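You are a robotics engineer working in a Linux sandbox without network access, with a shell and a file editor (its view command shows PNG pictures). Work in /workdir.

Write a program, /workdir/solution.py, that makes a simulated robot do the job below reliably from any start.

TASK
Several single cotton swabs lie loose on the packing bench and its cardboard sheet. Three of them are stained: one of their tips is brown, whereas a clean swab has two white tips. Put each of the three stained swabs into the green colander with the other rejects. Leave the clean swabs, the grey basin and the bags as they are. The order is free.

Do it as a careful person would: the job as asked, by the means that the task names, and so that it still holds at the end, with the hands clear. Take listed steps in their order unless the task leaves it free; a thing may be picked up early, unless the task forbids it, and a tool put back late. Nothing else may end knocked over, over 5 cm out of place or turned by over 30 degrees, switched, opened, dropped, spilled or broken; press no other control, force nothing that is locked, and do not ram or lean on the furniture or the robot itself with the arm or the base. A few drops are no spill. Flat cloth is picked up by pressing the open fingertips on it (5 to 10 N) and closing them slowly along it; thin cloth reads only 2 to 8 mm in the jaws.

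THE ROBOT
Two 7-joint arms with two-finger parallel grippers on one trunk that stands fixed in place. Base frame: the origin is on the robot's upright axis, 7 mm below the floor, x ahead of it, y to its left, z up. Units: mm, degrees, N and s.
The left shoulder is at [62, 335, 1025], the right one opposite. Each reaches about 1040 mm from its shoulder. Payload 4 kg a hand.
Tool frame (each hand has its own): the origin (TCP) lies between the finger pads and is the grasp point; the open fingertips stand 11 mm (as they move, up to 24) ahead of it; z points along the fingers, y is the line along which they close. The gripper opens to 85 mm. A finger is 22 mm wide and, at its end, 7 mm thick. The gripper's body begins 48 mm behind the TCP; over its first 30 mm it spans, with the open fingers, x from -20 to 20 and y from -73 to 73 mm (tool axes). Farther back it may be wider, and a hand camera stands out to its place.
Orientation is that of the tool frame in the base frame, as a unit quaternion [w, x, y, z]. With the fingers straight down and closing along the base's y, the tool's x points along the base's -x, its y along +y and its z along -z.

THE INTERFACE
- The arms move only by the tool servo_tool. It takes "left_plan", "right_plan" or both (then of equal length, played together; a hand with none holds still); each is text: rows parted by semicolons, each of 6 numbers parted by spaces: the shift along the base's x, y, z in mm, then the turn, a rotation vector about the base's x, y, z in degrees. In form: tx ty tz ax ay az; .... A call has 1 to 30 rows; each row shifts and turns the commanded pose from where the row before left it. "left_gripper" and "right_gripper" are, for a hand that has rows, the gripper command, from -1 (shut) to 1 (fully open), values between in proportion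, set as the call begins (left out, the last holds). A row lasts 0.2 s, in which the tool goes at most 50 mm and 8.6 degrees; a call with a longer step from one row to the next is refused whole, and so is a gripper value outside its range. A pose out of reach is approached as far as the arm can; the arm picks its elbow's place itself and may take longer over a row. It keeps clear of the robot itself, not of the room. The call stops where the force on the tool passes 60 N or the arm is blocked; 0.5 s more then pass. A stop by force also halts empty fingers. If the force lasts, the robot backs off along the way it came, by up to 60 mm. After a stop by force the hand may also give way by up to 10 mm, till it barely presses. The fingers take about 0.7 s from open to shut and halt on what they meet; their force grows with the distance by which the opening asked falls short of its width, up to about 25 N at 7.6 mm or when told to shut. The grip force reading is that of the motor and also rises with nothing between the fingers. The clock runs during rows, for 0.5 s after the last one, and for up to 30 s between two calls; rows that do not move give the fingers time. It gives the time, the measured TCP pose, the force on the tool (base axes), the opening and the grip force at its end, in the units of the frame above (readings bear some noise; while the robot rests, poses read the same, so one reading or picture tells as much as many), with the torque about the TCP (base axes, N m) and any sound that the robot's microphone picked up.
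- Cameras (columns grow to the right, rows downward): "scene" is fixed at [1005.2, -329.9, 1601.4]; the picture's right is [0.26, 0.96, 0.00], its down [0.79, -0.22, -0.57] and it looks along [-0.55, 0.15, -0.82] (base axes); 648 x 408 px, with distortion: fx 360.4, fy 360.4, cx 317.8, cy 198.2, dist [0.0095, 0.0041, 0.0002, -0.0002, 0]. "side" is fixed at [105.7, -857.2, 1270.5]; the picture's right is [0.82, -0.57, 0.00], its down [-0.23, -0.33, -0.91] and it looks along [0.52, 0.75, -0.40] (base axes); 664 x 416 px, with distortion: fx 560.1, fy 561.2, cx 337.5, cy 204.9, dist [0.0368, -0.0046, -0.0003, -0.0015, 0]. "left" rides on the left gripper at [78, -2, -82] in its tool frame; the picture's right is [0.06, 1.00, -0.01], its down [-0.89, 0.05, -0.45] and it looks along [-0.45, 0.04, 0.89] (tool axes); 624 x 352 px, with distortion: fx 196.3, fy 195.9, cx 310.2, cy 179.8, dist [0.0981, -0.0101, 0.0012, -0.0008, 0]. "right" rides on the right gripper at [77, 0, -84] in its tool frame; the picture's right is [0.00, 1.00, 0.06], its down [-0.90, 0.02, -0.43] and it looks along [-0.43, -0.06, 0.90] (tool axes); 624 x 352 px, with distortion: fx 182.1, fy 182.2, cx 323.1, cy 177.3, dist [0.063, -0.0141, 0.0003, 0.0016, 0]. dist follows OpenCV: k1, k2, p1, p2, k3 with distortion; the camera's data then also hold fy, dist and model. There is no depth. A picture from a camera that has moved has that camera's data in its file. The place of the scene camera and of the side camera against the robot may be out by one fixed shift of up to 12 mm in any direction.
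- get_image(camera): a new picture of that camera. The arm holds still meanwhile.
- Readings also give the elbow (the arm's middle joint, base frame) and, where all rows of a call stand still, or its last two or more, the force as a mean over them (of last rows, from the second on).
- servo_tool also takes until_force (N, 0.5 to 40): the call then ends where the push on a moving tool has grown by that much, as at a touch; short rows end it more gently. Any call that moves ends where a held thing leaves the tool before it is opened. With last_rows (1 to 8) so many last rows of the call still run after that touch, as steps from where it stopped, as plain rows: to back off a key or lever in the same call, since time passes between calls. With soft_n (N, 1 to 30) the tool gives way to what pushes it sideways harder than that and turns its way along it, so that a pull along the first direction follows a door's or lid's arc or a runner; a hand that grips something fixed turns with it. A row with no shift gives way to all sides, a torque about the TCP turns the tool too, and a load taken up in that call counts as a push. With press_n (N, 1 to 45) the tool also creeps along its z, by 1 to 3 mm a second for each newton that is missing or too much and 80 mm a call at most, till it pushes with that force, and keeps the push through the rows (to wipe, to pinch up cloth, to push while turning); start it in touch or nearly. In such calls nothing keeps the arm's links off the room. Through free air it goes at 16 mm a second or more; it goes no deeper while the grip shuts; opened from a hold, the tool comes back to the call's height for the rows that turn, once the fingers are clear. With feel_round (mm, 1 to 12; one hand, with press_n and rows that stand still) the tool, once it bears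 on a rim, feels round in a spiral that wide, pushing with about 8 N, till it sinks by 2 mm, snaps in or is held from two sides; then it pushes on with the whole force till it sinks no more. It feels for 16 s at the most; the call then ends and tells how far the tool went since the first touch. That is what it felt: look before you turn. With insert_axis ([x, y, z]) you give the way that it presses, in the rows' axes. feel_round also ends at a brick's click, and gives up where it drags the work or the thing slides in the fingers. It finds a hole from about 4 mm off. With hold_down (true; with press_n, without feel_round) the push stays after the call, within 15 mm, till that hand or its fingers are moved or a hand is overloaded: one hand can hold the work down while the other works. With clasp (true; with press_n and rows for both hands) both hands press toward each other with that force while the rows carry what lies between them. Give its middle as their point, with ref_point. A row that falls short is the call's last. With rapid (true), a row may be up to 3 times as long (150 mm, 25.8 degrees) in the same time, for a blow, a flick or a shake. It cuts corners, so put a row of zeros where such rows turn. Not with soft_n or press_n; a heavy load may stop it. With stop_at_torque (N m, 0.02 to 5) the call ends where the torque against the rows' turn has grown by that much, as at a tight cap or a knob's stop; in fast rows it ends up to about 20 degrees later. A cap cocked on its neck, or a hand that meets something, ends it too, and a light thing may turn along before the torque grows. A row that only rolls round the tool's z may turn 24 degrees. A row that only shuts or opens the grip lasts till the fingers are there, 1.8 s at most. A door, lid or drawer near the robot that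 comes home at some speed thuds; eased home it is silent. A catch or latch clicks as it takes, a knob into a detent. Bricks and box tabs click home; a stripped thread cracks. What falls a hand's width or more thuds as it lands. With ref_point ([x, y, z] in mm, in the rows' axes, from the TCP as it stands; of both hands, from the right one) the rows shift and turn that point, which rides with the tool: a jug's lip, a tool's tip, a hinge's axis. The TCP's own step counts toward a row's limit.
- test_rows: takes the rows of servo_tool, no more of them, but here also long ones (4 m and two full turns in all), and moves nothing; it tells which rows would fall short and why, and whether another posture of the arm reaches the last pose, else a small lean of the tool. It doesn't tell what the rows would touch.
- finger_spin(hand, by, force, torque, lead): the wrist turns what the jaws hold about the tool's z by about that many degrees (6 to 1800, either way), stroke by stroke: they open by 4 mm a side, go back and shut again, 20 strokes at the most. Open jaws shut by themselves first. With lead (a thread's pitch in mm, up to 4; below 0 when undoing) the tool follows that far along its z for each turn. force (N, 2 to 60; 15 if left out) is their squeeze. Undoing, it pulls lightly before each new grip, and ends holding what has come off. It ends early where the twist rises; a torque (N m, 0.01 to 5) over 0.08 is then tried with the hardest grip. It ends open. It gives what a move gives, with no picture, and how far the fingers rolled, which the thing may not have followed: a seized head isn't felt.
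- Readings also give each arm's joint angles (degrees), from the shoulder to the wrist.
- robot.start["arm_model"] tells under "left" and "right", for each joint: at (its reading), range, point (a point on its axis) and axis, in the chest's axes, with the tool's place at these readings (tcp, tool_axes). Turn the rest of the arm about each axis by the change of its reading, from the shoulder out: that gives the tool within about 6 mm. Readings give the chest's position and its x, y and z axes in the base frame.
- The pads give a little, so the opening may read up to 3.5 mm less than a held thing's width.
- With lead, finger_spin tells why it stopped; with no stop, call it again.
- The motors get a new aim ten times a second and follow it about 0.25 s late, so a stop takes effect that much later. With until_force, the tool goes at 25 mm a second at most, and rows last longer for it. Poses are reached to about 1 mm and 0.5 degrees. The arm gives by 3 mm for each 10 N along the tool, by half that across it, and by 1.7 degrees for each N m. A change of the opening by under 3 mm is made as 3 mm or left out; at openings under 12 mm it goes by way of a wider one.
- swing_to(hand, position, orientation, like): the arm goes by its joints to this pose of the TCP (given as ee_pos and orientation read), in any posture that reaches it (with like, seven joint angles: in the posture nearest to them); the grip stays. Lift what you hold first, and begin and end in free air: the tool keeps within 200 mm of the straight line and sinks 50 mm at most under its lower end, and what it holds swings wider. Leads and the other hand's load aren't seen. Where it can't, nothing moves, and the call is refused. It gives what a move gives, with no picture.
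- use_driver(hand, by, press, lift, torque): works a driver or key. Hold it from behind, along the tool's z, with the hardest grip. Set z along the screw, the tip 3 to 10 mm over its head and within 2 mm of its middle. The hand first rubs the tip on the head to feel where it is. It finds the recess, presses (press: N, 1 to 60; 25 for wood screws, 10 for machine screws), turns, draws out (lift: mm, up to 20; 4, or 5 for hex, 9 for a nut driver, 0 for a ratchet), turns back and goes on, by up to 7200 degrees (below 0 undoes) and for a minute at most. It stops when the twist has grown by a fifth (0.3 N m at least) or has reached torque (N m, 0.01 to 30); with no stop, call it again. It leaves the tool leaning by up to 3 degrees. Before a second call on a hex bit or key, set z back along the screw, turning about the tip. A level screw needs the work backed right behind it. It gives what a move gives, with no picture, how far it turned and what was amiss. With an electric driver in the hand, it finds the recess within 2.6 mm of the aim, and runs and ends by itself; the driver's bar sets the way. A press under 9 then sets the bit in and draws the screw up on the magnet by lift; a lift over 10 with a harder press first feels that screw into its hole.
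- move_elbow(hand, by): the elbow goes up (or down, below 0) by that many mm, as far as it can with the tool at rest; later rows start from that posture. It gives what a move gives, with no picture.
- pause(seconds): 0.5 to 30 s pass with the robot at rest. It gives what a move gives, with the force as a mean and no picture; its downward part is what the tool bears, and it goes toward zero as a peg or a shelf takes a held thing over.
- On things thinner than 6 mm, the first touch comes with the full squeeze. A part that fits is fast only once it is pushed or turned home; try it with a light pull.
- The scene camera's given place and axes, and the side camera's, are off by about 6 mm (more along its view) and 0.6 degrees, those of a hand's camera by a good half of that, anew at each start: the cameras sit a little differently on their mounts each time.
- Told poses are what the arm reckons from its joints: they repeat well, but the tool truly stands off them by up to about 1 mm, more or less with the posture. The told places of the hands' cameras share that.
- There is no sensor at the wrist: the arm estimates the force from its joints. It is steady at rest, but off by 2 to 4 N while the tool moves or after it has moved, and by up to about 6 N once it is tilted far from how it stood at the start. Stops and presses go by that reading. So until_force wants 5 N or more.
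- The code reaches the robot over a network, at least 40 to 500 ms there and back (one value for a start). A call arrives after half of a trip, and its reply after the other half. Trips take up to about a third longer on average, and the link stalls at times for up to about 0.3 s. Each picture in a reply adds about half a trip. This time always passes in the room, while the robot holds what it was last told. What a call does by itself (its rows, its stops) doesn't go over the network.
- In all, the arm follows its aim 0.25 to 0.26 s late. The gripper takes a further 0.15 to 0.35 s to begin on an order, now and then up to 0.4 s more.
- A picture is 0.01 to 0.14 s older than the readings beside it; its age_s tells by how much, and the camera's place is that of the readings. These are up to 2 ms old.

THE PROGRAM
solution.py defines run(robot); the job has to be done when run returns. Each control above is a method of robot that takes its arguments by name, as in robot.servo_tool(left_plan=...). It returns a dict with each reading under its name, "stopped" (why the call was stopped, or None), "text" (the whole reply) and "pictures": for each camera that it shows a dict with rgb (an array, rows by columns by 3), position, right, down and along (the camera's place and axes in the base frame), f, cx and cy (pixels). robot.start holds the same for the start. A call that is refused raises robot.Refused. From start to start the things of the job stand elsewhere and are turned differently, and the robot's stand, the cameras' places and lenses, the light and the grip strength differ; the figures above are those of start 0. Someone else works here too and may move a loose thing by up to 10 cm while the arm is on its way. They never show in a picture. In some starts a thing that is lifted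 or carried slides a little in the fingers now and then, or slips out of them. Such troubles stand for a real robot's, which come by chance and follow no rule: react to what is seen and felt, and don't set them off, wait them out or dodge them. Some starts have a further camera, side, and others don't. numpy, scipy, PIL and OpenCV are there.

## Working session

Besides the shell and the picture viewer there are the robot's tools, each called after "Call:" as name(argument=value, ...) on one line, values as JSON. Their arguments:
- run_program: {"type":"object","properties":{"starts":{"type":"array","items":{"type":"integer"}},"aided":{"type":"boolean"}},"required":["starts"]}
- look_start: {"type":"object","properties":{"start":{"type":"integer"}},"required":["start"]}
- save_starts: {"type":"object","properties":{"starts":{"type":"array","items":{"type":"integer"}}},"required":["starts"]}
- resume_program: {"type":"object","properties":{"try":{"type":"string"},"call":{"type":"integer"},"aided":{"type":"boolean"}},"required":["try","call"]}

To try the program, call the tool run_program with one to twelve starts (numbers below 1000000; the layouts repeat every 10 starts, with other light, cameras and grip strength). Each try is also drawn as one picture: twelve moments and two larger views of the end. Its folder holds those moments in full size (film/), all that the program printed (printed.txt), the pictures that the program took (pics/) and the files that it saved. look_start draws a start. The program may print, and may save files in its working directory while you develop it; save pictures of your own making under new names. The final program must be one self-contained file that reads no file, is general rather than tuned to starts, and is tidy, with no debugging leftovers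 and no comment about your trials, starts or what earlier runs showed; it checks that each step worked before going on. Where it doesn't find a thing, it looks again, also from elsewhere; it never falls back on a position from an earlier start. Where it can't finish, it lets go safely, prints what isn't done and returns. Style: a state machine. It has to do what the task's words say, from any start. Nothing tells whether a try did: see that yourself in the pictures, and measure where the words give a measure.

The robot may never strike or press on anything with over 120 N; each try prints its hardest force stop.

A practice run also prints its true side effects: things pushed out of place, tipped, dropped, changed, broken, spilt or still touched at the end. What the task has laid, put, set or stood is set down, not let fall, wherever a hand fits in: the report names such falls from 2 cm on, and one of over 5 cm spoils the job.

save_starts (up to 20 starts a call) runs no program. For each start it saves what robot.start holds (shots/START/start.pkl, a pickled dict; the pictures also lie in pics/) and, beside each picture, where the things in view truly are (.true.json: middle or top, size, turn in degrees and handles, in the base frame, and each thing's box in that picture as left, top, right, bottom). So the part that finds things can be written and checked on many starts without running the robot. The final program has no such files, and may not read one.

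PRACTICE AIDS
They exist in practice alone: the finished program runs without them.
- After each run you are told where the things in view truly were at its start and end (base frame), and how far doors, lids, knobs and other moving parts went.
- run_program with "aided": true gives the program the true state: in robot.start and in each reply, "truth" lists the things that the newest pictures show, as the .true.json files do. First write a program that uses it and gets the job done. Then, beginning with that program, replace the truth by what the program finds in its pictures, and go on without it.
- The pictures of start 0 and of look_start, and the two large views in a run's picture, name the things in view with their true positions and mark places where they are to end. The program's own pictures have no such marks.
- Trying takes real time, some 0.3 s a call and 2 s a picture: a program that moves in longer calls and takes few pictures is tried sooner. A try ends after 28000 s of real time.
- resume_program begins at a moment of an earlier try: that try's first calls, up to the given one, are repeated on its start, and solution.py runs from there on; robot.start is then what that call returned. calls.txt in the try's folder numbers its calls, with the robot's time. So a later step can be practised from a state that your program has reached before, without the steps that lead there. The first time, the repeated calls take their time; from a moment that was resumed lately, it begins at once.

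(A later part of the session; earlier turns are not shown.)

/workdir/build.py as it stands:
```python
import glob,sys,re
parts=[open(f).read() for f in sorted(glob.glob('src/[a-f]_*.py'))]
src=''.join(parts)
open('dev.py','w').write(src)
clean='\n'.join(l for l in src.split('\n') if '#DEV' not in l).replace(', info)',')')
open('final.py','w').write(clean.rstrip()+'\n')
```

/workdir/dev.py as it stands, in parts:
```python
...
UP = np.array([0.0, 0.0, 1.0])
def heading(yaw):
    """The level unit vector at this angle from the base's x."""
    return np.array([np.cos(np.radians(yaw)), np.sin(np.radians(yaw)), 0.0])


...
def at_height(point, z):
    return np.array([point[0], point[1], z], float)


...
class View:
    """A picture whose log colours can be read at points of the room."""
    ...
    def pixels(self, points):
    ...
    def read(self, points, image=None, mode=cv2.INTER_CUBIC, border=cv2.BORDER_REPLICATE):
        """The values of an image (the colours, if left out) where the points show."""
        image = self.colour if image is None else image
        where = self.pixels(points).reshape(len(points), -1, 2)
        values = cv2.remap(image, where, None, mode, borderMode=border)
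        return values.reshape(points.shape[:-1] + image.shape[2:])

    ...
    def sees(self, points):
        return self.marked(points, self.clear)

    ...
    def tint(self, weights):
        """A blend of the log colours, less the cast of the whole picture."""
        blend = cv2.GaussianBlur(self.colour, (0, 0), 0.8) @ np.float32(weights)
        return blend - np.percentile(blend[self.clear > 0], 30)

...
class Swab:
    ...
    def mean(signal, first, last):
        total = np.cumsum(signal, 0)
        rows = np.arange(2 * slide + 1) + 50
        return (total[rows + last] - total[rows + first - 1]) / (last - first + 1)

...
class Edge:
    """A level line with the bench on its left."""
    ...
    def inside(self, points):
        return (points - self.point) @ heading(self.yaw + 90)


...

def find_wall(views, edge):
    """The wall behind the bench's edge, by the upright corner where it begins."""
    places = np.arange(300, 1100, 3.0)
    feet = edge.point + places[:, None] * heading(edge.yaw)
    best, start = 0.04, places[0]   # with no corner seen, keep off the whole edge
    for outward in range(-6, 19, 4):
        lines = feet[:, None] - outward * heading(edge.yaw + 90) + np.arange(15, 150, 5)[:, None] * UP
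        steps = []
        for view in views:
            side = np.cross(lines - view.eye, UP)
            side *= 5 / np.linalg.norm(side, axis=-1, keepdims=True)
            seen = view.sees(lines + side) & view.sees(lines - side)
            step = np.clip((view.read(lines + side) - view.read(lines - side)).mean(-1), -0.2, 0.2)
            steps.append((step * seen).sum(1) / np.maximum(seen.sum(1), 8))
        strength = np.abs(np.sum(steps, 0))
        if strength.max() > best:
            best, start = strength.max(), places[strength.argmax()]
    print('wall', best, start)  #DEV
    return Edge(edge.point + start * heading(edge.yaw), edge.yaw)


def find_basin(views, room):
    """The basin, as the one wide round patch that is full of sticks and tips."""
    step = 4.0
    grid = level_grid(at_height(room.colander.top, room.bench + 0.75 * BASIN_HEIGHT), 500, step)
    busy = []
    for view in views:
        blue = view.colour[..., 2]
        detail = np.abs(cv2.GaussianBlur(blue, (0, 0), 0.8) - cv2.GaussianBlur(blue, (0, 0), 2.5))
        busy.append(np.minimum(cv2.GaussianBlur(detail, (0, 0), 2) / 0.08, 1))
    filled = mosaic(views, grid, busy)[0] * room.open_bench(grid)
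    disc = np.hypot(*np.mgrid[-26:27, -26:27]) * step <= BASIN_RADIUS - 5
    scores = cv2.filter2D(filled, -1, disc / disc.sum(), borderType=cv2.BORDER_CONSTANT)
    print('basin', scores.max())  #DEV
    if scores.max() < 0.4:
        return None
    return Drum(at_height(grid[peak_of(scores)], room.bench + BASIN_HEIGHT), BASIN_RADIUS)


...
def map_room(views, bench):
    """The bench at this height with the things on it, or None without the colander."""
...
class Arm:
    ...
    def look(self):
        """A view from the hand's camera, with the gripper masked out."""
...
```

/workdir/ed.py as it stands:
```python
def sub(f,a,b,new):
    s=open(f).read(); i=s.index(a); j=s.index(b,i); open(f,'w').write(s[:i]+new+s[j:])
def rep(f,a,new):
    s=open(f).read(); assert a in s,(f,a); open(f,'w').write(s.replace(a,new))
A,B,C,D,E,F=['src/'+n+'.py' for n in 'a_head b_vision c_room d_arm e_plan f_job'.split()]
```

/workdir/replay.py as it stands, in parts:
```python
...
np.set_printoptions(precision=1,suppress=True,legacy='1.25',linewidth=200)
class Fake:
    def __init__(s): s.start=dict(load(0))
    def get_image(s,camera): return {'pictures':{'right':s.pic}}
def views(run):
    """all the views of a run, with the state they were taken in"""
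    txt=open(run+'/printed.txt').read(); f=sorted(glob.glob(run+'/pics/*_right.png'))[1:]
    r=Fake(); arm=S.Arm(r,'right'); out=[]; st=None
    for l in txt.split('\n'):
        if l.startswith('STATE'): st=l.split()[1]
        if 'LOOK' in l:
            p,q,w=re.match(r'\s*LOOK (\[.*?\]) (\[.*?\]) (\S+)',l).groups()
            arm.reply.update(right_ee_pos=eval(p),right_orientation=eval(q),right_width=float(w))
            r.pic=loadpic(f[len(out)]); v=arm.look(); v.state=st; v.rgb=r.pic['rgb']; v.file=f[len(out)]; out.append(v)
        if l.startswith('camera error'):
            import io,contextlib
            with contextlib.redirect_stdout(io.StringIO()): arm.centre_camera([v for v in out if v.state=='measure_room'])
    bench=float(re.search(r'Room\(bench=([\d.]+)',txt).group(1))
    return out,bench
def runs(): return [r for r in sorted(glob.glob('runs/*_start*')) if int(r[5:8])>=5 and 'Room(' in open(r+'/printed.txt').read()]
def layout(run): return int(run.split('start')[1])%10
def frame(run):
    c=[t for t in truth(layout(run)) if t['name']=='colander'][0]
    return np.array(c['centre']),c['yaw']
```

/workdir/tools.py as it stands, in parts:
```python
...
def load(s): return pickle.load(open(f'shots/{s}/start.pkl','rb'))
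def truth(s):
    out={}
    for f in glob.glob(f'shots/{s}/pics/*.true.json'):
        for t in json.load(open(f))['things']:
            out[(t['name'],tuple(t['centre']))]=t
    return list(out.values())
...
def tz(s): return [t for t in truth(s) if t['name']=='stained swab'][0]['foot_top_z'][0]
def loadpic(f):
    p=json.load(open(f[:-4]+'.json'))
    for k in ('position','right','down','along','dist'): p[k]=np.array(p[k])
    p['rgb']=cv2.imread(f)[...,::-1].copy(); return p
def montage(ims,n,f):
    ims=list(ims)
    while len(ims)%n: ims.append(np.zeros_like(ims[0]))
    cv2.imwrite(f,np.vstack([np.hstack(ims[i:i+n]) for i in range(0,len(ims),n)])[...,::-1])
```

View /tmp/m.png

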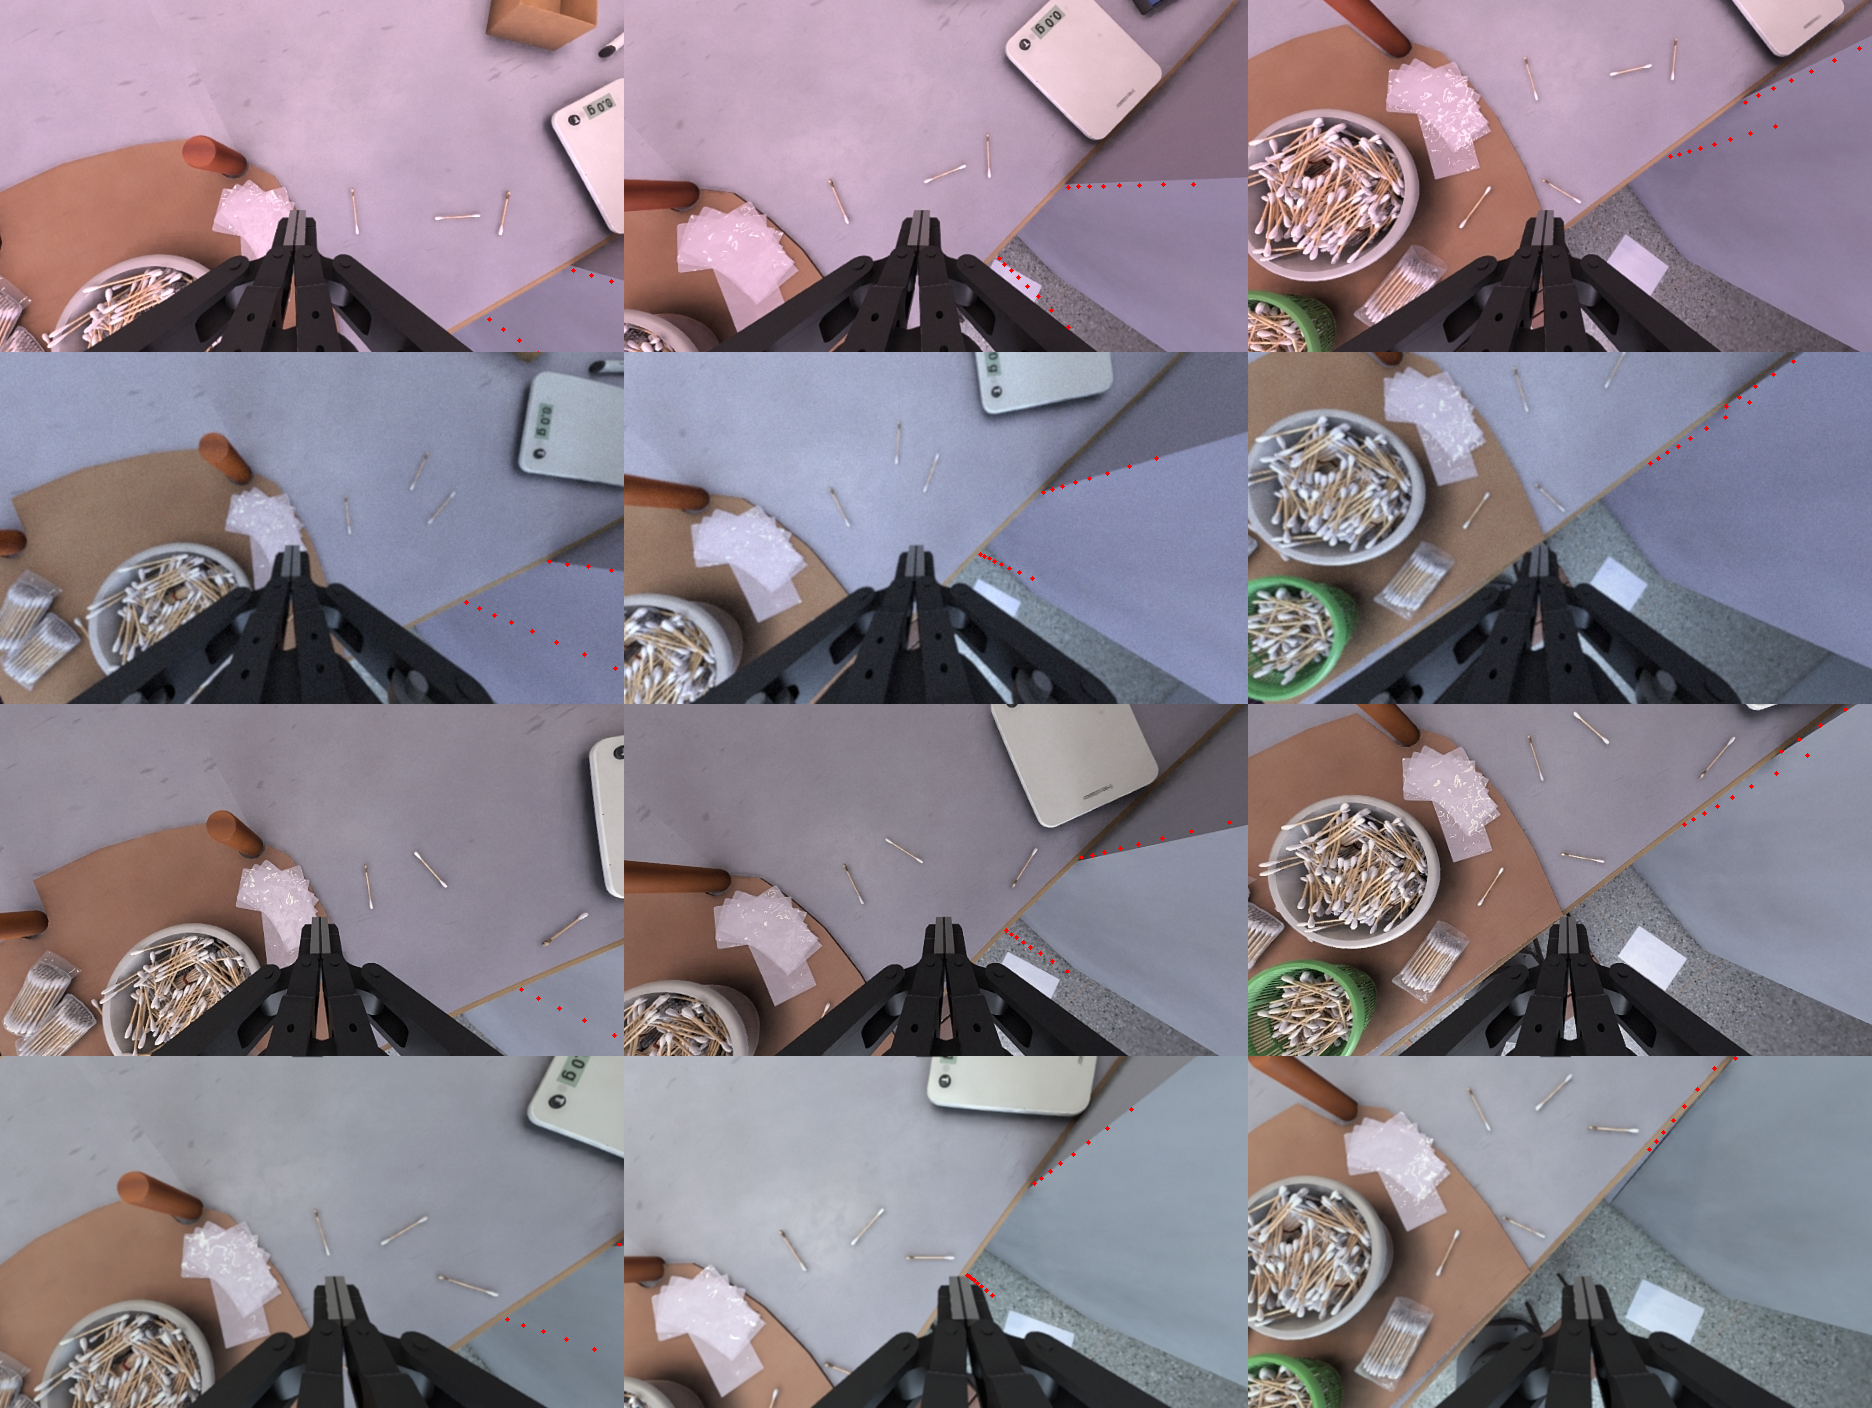

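```bash
cd /workdir && python3 - <<'EOF'
from ed import *
rep('replay.py',"r.pic=loadpic(f[len(out)]); v=arm.look(); v.state","r.pic=loadpic(f[len(out)])\n            with quiet(): v=arm.look()\n            v.state")
rep('replay.py',"class Fake:","import io,contextlib\ndef quiet(): return contextlib.redirect_stdout(io.StringIO())\nclass Fake:")
rep('replay.py',"            import io,contextlib\n","")
sub(C,'def find_wall','def find_basin','''def find_wall(views, edge):
    """The wall behind the bench's edge, by the upright corner where it begins."""
    places = np.arange(300, 1000, 3.0)
    feet = edge.point + places[:, None] * heading(edge.yaw)
    strength = np.zeros(len(places))
    for outward in range(-6, 19, 4):
        lines = feet[:, None] - outward * heading(edge.yaw + 90) + np.arange(25, 150, 5)[:, None] * UP
        total = np.zeros(len(places))
        for view in (view for view in views if edge.inside(view.eye) > 70):
            side = np.cross(lines - view.eye, UP)
            side *= 4 / np.linalg.norm(side, axis=-1, keepdims=True)
            seen = view.sees(lines + side) & view.sees(lines - side)
            step = np.clip((view.read(lines + side) - view.read(lines - side)).mean(-1), -0.1, 0.1)
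            total += (step * seen).sum(1) / np.maximum(seen.sum(1), 10)
        strength = np.maximum(strength, abs(total))
    print('wall', [(int(places[i]), round(strength[i], 2)) for i in np.flatnonzero((strength == ndimage.maximum_filter(strength, 15)) & (strength > 0.03))])  #DEV
    # Corners farther back show before this one, and none after it. With none seen, keep off the whole edge.
    corners, count = ndimage.label(strength > max(0.04, 0.6 * strength.max()))
    return Edge(feet[corners == count].mean(0) if count else feet[0], edge.yaw)


''')
EOF
python3 build.py; python3 -c "
from replay import *
for r in runs():
    V,b=views(r); o,a=frame(r); V=V[1:7]
    room=S.map_room(V,b); print(r,(room.wall.point-o)@S.heading(a))
    for uv in ((313,270),(-33,313),(250,250),(500,300)):
      for h in ((15,35,55,75) if uv[0] in(313,-33) else (0,)):
        P=S.at_height(o+uv[0]*S.heading(a)+uv[1]*S.heading(a+90),b+h)[None]
        print(uv,h,[(round(float((v.read(P)@[1,0,-1])[0]),2),round(float((v.read(P)@[1,-1,0])[0]),2),round(float(v.read(P,v.tint([1,0,-1]))[0]),2)) if v.sees(P)[0] else None for v in V])
"
```

```text
edge 937.921 -49.0 -106.5
edge 637.9966 -138.5 -139.5
wall [(609, 0.07), (699, 0.03), (729, 0.17), (732, 0.17), (735, 0.17), (843, 0.04), (894, 0.04), (921, 0.04), (948, 0.04), (987, 0.04)]
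basin 0.9322502
runs/005_start42 745.1813929504008
(313, 270) 15 [(0.94, 0.73, 0.94), (0.93, 0.71, 0.91), (0.91, 0.71, 0.9), (0.93, 0.7, 0.9), (0.9, 0.73, 0.89), None]
(313, 270) 35 [(0.93, 0.72, 0.93), (0.92, 0.7, 0.91), (0.98, 0.73, 0.95), (0.9, 0.7, 0.89), (0.87, 0.69, 0.86), None]
(313, 270) 55 [(0.93, 0.71, 0.92), (0.94, 0.72, 0.92), (0.95, 0.71, 0.93), None, (0.81, 0.65, 0.81), None]
(313, 270) 75 [(0.9, 0.71, 0.89), (0.85, 0.67, 0.84), (0.87, 0.67, 0.84), None, (0.8, 0.65, 0.79), None]
(-33, 313) 15 [(0.93, 0.68, 0.94), (0.94, 0.73, 0.94), None, None, None, None]
(-33, 313) 35 [None, (0.89, 0.73, 0.89), None, None, None, None]
(-33, 313) 55 [None, (0.86, 0.7, 0.84), None, None, None, None]
(-33, 313) 75 [None, (0.84, 0.68, 0.82), None, None, None, None]
(250, 250) 0 [(0.26, 0.25, 0.28), (0.55, 0.41, 0.54), (0.55, 0.4, 0.53), (0.55, 0.41, 0.53), (0.55, 0.4, 0.54), None]
(500, 300) 0 [(0.02, 0.15, 0.02), (0.03, 0.15, 0.01), (0.03, 0.15, 0.01), (0.03, 0.14, 0.01), None, None]
edge 1036.0408 -50.0 -109.5
edge 567.4056 -140.0 -142.5
wall [(564, 0.08), (687, 0.05), (723, 0.2), (726, 0.2), (729, 0.2), (732, 0.2), (876, 0.04), (957, 0.07)]
basin 0.90355915
runs/005_start43 746.2627360002934
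(313, 270) 15 [(0.89, 0.55, 1.11), (0.96, 0.55, 1.15), (1.04, 0.57, 1.22), (0.89, 0.52, 1.11), None, None]
(313, 270) 35 [(0.83, 0.51, 1.1), (0.9, 0.53, 1.1), (1.0, 0.55, 1.22), (0.82, 0.5, 1.04), None, None]
(313, 270) 55 [(0.77, 0.49, 1.04), (0.84, 0.52, 1.05), (0.97, 0.53, 1.16), (0.73, 0.44, 0.95), None, None]
(313, 270) 75 [None, (0.78, 0.48, 0.95), (0.81, 0.48, 1.01), None, None, None]
(-33, 313) 15 [None, (1.0, 0.49, 1.2), None, None, None, None]
(-33, 313) 35 [None, (0.88, 0.48, 1.08), None, None, None, None]
(-33, 313) 55 [None, (0.83, 0.48, 1.03), None, None, None, None]
(-33, 313) 75 [None, (0.74, 0.46, 0.94), None, None, None, None]
(250, 250) 0 [(-0.12, -0.02, 0.11), (0.34, 0.18, 0.55), (0.33, 0.2, 0.54), (0.35, 0.2, 0.55), (0.35, 0.21, 0.58), None]
(500, 300) 0 [(-0.18, -0.03, 0.06), (-0.2, -0.05, 0.01), (-0.18, -0.04, 0.01), (-0.18, -0.06, 0.03), None, None]
edge 1046.6718 -49.0 -109.5
edge 605.07855 -139.0 -145.5
wall [(561, 0.09), (717, 0.1), (720, 0.1), (747, 0.1), (750, 0.1), (753, 0.1), (837, 0.07), (906, 0.09)]
basin 0.9461232
runs/005_start44 899.6972014442036
(313, 270) 15 [(0.97, 0.54, 1.0), (1.0, 0.54, 1.03), (1.0, 0.54, 1.04), (0.92, 0.5, 0.96), (0.9, 0.52, 0.97), None]
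(313, 270) 35 [None, (0.96, 0.51, 1.0), (0.99, 0.53, 1.05), (0.92, 0.52, 0.96), (0.92, 0.53, 0.97), None]
(313, 270) 55 [None, (0.93, 0.53, 0.95), (0.99, 0.53, 1.03), (0.87, 0.48, 0.92), None, None]
(313, 270) 75 [None, (0.83, 0.48, 0.87), (0.8, 0.46, 0.84), (0.82, 0.47, 0.86), None, None]
(-33, 313) 15 [None, (0.98, 0.53, 1.02), (0.84, 0.55, 0.9), None, None, None]
(-33, 313) 35 [None, (0.94, 0.52, 0.98), None, None, None, None]
(-33, 313) 55 [None, (0.87, 0.49, 0.9), None, None, None, None]
(-33, 313) 75 [None, (0.89, 0.51, 0.9), None, None, None, None]
(250, 250) 0 [(0.15, 0.12, 0.22), (0.49, 0.33, 0.53), (0.48, 0.33, 0.52), (0.48, 0.34, 0.53), (0.51, 0.35, 0.57), None]
(500, 300) 0 [None, (-0.03, 0.05, 0.01), (-0.03, 0.04, 0.02), (-0.03, 0.03, 0.02), None, None]
edge 1005.78394 -41.5 -109.5
edge 659.8587 -132.0 -142.5
wall []
basin 0.90174603
runs/005_start48 302.1928182203414
(313, 270) 15 [None, (0.87, 0.5, 0.94), (0.89, 0.5, 0.97), (0.81, 0.48, 0.94), (0.85, 0.5, 0.99), None]
(313, 270) 35 [None, (0.82, 0.48, 0.89), (0.9, 0.49, 0.97), None, (0.83, 0.47, 0.97), None]
(313, 270) 55 [None, (0.77, 0.46, 0.84), (0.88, 0.48, 0.96), None, (0.8, 0.46, 0.94), None]
(313, 270) 75 [None, (0.67, 0.41, 0.75), (0.78, 0.44, 0.87), None, (0.76, 0.45, 0.89), None]
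(-33, 313) 15 [None, (0.87, 0.53, 0.94), None, None, None, None]
(-33, 313) 35 [None, (0.84, 0.53, 0.92), None, None, None, None]
(-33, 313) 55 [None, (0.79, 0.51, 0.86), None, None, None, None]
(-33, 313) 75 [None, (0.79, 0.5, 0.87), None, None, None, None]
(250, 250) 0 [None, (0.44, 0.27, 0.51), (0.45, 0.27, 0.53), (0.45, 0.26, 0.57), (0.43, 0.27, 0.57), None]
(500, 300) 0 [None, (-0.06, -0.01, 0.01), (-0.05, -0.01, 0.03), (-0.06, -0.02, 0.07), None, None]
```

```bash
cd /workdir && python3 -c "
from replay import *
ims=[]
for s in range(40):
    if s%10==5: continue
    st=load(s); c=[t for t in truth(s) if t['name']=='colander'][0]; o=S.at_height(c['centre'],tz(s)); a=c['yaw']
    e=S.Edge(o-110*S.heading(a+90),a); v=S.View(st['pictures']['scene'])
    print(s,v.eye,round(e.inside(v.eye)),end=' '); w=S.find_wall([v],e)
    im=st['pictures']['scene']['rgb'].copy()
    P=e.point+740*S.heading(a)+np.arange(0,400,40)[:,None]*S.UP
    for q in v.pixels(P): cv2.circle(im,(int(q[0]),int(q[1])),4,(255,0,0),-1)
    ims.append(cv2.resize(im,(300,190),interpolation=cv2.INTER_AREA))
montage(ims[:20],5,'/tmp/m.png')
" | cut -c1-200
```

```text
0 [1005.2 -329.9 1601.4] 345 wall [(438, 0.08), (489, 0.06), (519, 0.04), (552, 0.04), (597, 0.08), (681, 0.09), (735, 0.1), (738, 0.1), (741, 0.1), (744, 0.1), (747, 0.1)]
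1 [ 932.  -560.9 1593.3] 152 wall [(300, 0.08), (378, 0.08), (423, 0.09), (459, 0.09), (537, 0.09), (606, 0.08), (672, 0.07), (708, 0.08), (756, 0.08)]
2 [1041.1 -509.6 1598.1] 286 wall [(333, 0.07), (441, 0.04), (492, 0.04), (573, 0.07), (603, 0.05), (645, 0.06), (732, 0.1), (738, 0.1), (741, 0.1)]
3 [1097.1 -574.  1535.1] 252 wall [(345, 0.08), (414, 0.03), (471, 0.03), (564, 0.05), (606, 0.05), (648, 0.06), (696, 0.06), (738, 0.1), (741, 0.1), (744, 0.1), (747, 0.1), (753, 0.1), (804, 0.04)]
4 [1315.1 -242.1 1399.5] 619 wall [(312, 0.1), (315, 0.1), (318, 0.1), (321, 0.1), (324, 0.1), (327, 0.1), (393, 0.04), (447, 0.04), (522, 0.04), (576, 0.05), (657, 0.04), (738, 0.1), (741, 0.1), (744
6 [ 845.3  431.3 1497.4] 722 wall [(345, 0.05), (372, 0.1), (375, 0.1), (378, 0.1), (381, 0.1), (384, 0.1), (387, 0.1), (390, 0.1), (726, 0.1), (729, 0.1), (732, 0.1), (735, 0.1), (738, 0.1), (741, 0.
7 [1236.9 -178.2 1336.4] 464 wall [(327, 0.06), (402, 0.05), (432, 0.04), (483, 0.05), (537, 0.04), (633, 0.04), (666, 0.03), (744, 0.1), (747, 0.1), (750, 0.1), (753, 0.1)]
8 [1084.3 -232.5 1542.8] 371 wall [(309, 0.03), (456, 0.04), (498, 0.08), (564, 0.04), (651, 0.06), (693, 0.05), (744, 0.1)]
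9 [ 955.7  449.7 1451.2] 746 wall [(405, 0.05), (441, 0.05), (474, 0.1), (477, 0.1), (480, 0.1), (483, 0.1), (486, 0.1), (489, 0.1), (735, 0.03)]
10 [1037.4  -23.6 1589. ] 577 wall [(369, 0.05), (420, 0.05), (495, 0.05), (525, 0.09), (591, 0.06), (741, 0.06)]
11 [ 986.8 -591.8 1534.1] 173 wall [(303, 0.07), (366, 0.06), (399, 0.08), (456, 0.06), (507, 0.07), (558, 0.08), (615, 0.08), (678, 0.08), (708, 0.06), (744, 0.06)]
12 [ 996.1  404.7 1412.7] 851 wall [(333, 0.04), (396, 0.06), (471, 0.1), (474, 0.1), (477, 0.1), (480, 0.1), (729, 0.1), (732, 0.1), (735, 0.1), (738, 0.1), (741, 0.1), (744, 0.1), (747, 0.1), (750, 
13 [ 868.4  518.1 1468.2] 779 wall [(315, 0.03), (345, 0.1), (348, 0.1), (351, 0.1), (354, 0.1), (357, 0.1), (360, 0.1), (363, 0.1), (714, 0.1), (717, 0.1), (720, 0.1), (723, 0.1), (726, 0.1), (729, 0
14 [1094.7 -261.7 1659.9] 440 wall [(414, 0.04), (447, 0.07), (537, 0.04), (618, 0.06), (660, 0.06), (702, 0.1), (726, 0.1), (729, 0.1), (732, 0.1), (798, 0.03), (864, 0.04)]
16 [ 794.5  517.2 1456.6] 735 wall [(303, 0.1), (306, 0.1), (309, 0.1), (312, 0.1), (315, 0.1), (318, 0.1), (321, 0.1), (681, 0.1), (684, 0.1), (687, 0.1), (690, 0.1), (693, 0.1), (696, 0.1), (699, 0.
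17 [1056.6  307.  1460.3] 720 wall [(321, 0.05), (366, 0.04), (417, 0.05), (459, 0.04), (528, 0.04), (573, 0.1), (576, 0.1), (579, 0.1), (603, 0.03), (726, 0.1), (729, 0.1), (732, 0.1), (735, 0.1), (7
18 [ 980.2  651.1 1756.7] 958 wall [(348, 0.04), (393, 0.03), (468, 0.1), (471, 0.1), (474, 0.1), (477, 0.1), (480, 0.1), (744, 0.1), (747, 0.1), (750, 0.1), (753, 0.1), (756, 0.1), (759, 0.1), (762, 
19 [ 813.   542.6 1455.2] 723 wall [(309, 0.04), (345, 0.04), (381, 0.1), (384, 0.1), (387, 0.1), (390, 0.1), (393, 0.1), (396, 0.1), (729, 0.1), (732, 0.1), (735, 0.1), (738, 0.1), (741, 0.1), (744, 
20 [ 818.1  247.6 1612.7] 602 wall [(336, 0.09), (402, 0.05), (696, 0.1), (699, 0.1), (702, 0.1), (705, 0.1), (708, 0.1), (711, 0.1), (714, 0.1), (717, 0.1), (720, 0.1), (723, 0.1), (726, 0.1), (729, 
21 [ 984.2 -600.2 1527.8] 166 wall [(315, 0.08), (369, 0.07), (450, 0.07), (558, 0.05), (615, 0.07), (642, 0.05), (684, 0.07), (714, 0.1), (717, 0.1)]
22 [1058.9 -413.3 1623.9] 362 wall [(318, 0.04), (468, 0.05), (501, 0.07), (564, 0.05), (609, 0.05), (669, 0.05), (738, 0.09)]
23 [ 622.1  591.7 1461.9] 638 wall [(714, 0.1), (717, 0.1), (720, 0.1), (723, 0.1), (726, 0.1), (729, 0.1), (732, 0.1), (735, 0.1), (738, 0.1), (741, 0.1), (744, 0.1), (747, 0.1), (750, 0.1), (753, 0.
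24 [ 826.1  580.1 1384.2] 790 wall [(330, 0.1), (333, 0.1), (336, 0.1), (339, 0.1), (342, 0.1), (345, 0.1), (348, 0.1), (351, 0.1), (720, 0.1), (723, 0.1), (726, 0.1), (729, 0.1), (732, 0.1), (735, 0.
26 [ 825.3  280.2 1613.8] 613 wall [(366, 0.08), (420, 0.05), (738, 0.1), (741, 0.1), (744, 0.1), (747, 0.1), (750, 0.1), (753, 0.1), (756, 0.1), (759, 0.1), (762, 0.1), (765, 0.1), (768, 0.1), (771, 
27 [ 685.6  492.5 1559.3] 624 wall [(321, 0.05), (366, 0.08), (714, 0.1), (717, 0.1), (720, 0.1), (723, 0.1), (726, 0.1), (729, 0.1), (732, 0.1), (735, 0.1), (738, 0.1), (741, 0.1), (744, 0.1), (747, 
28 [1043.2 -163.3 1581.4] 395 wall [(447, 0.09), (516, 0.04), (540, 0.03), (564, 0.03), (612, 0.06), (693, 0.1), (732, 0.1), (735, 0.1), (738, 0.1), (741, 0.1)]
29 [1022.4  207.2 1543.9] 607 wall [(339, 0.06), (387, 0.05), (465, 0.04), (495, 0.07), (558, 0.05), (723, 0.1), (726, 0.1), (729, 0.1), (732, 0.1), (735, 0.1), (738, 0.1), (741, 0.1), (804, 0.04)]
30 [ 966.7  126.2 1578.3] 628 wall [(339, 0.05), (396, 0.04), (456, 0.07), (498, 0.07), (741, 0.1), (744, 0.1)]
31 [ 980.7  133.8 1603.9] 645 wall [(315, 0.05), (369, 0.06), (438, 0.03), (483, 0.06), (528, 0.05), (738, 0.1), (741, 0.1), (744, 0.1), (747, 0.1), (750, 0.1), (753, 0.1), (756, 0.1), (759, 0.1)]
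32 [1239.6 -296.7 1452.4] 575 wall [(309, 0.06), (345, 0.04), (441, 0.04), (483, 0.03), (531, 0.04), (573, 0.04), (609, 0.04), (681, 0.05), (729, 0.08)]
33 [ 887.5  749.8 1738.9] 942 wall [(330, 0.08), (729, 0.1), (732, 0.1), (735, 0.1), (738, 0.1), (741, 0.1), (744, 0.1), (747, 0.1), (750, 0.1), (753, 0.1), (756, 0.1), (759, 0.1), (762, 0.1)]
34 [ 653.4  547.5 1503.4] 638 wall [(717, 0.1), (720, 0.1), (723, 0.1), (726, 0.1), (729, 0.1), (732, 0.1), (735, 0.1), (738, 0.1), (741, 0.1), (744, 0.1), (747, 0.1), (750, 0.1), (753, 0.1), (756, 0.
36 [1211.  -394.3 1341.2] 502 wall [(306, 0.09), (366, 0.07), (396, 0.05), (504, 0.05), (546, 0.03), (588, 0.03), (627, 0.03), (651, 0.04), (732, 0.1), (735, 0.1), (738, 0.1), (741, 0.1)]
37 [ 963.4  334.8 1553.7] 681 wall [(321, 0.05), (360, 0.05), (408, 0.04), (438, 0.04), (465, 0.04), (528, 0.08), (735, 0.1), (738, 0.1)]
38 [1145.  -344.1 1912.8] 328 wall [(300, 0.05), (360, 0.07), (399, 0.04), (429, 0.04), (495, 0.07), (522, 0.05), (579, 0.06), (642, 0.07), (690, 0.06), (735, 0.1)]
39 [1145.4 -276.  1421.2] 323 wall [(345, 0.06), (405, 0.05), (450, 0.03), (486, 0.03), (513, 0.03), (564, 0.05), (630, 0.05)]
```

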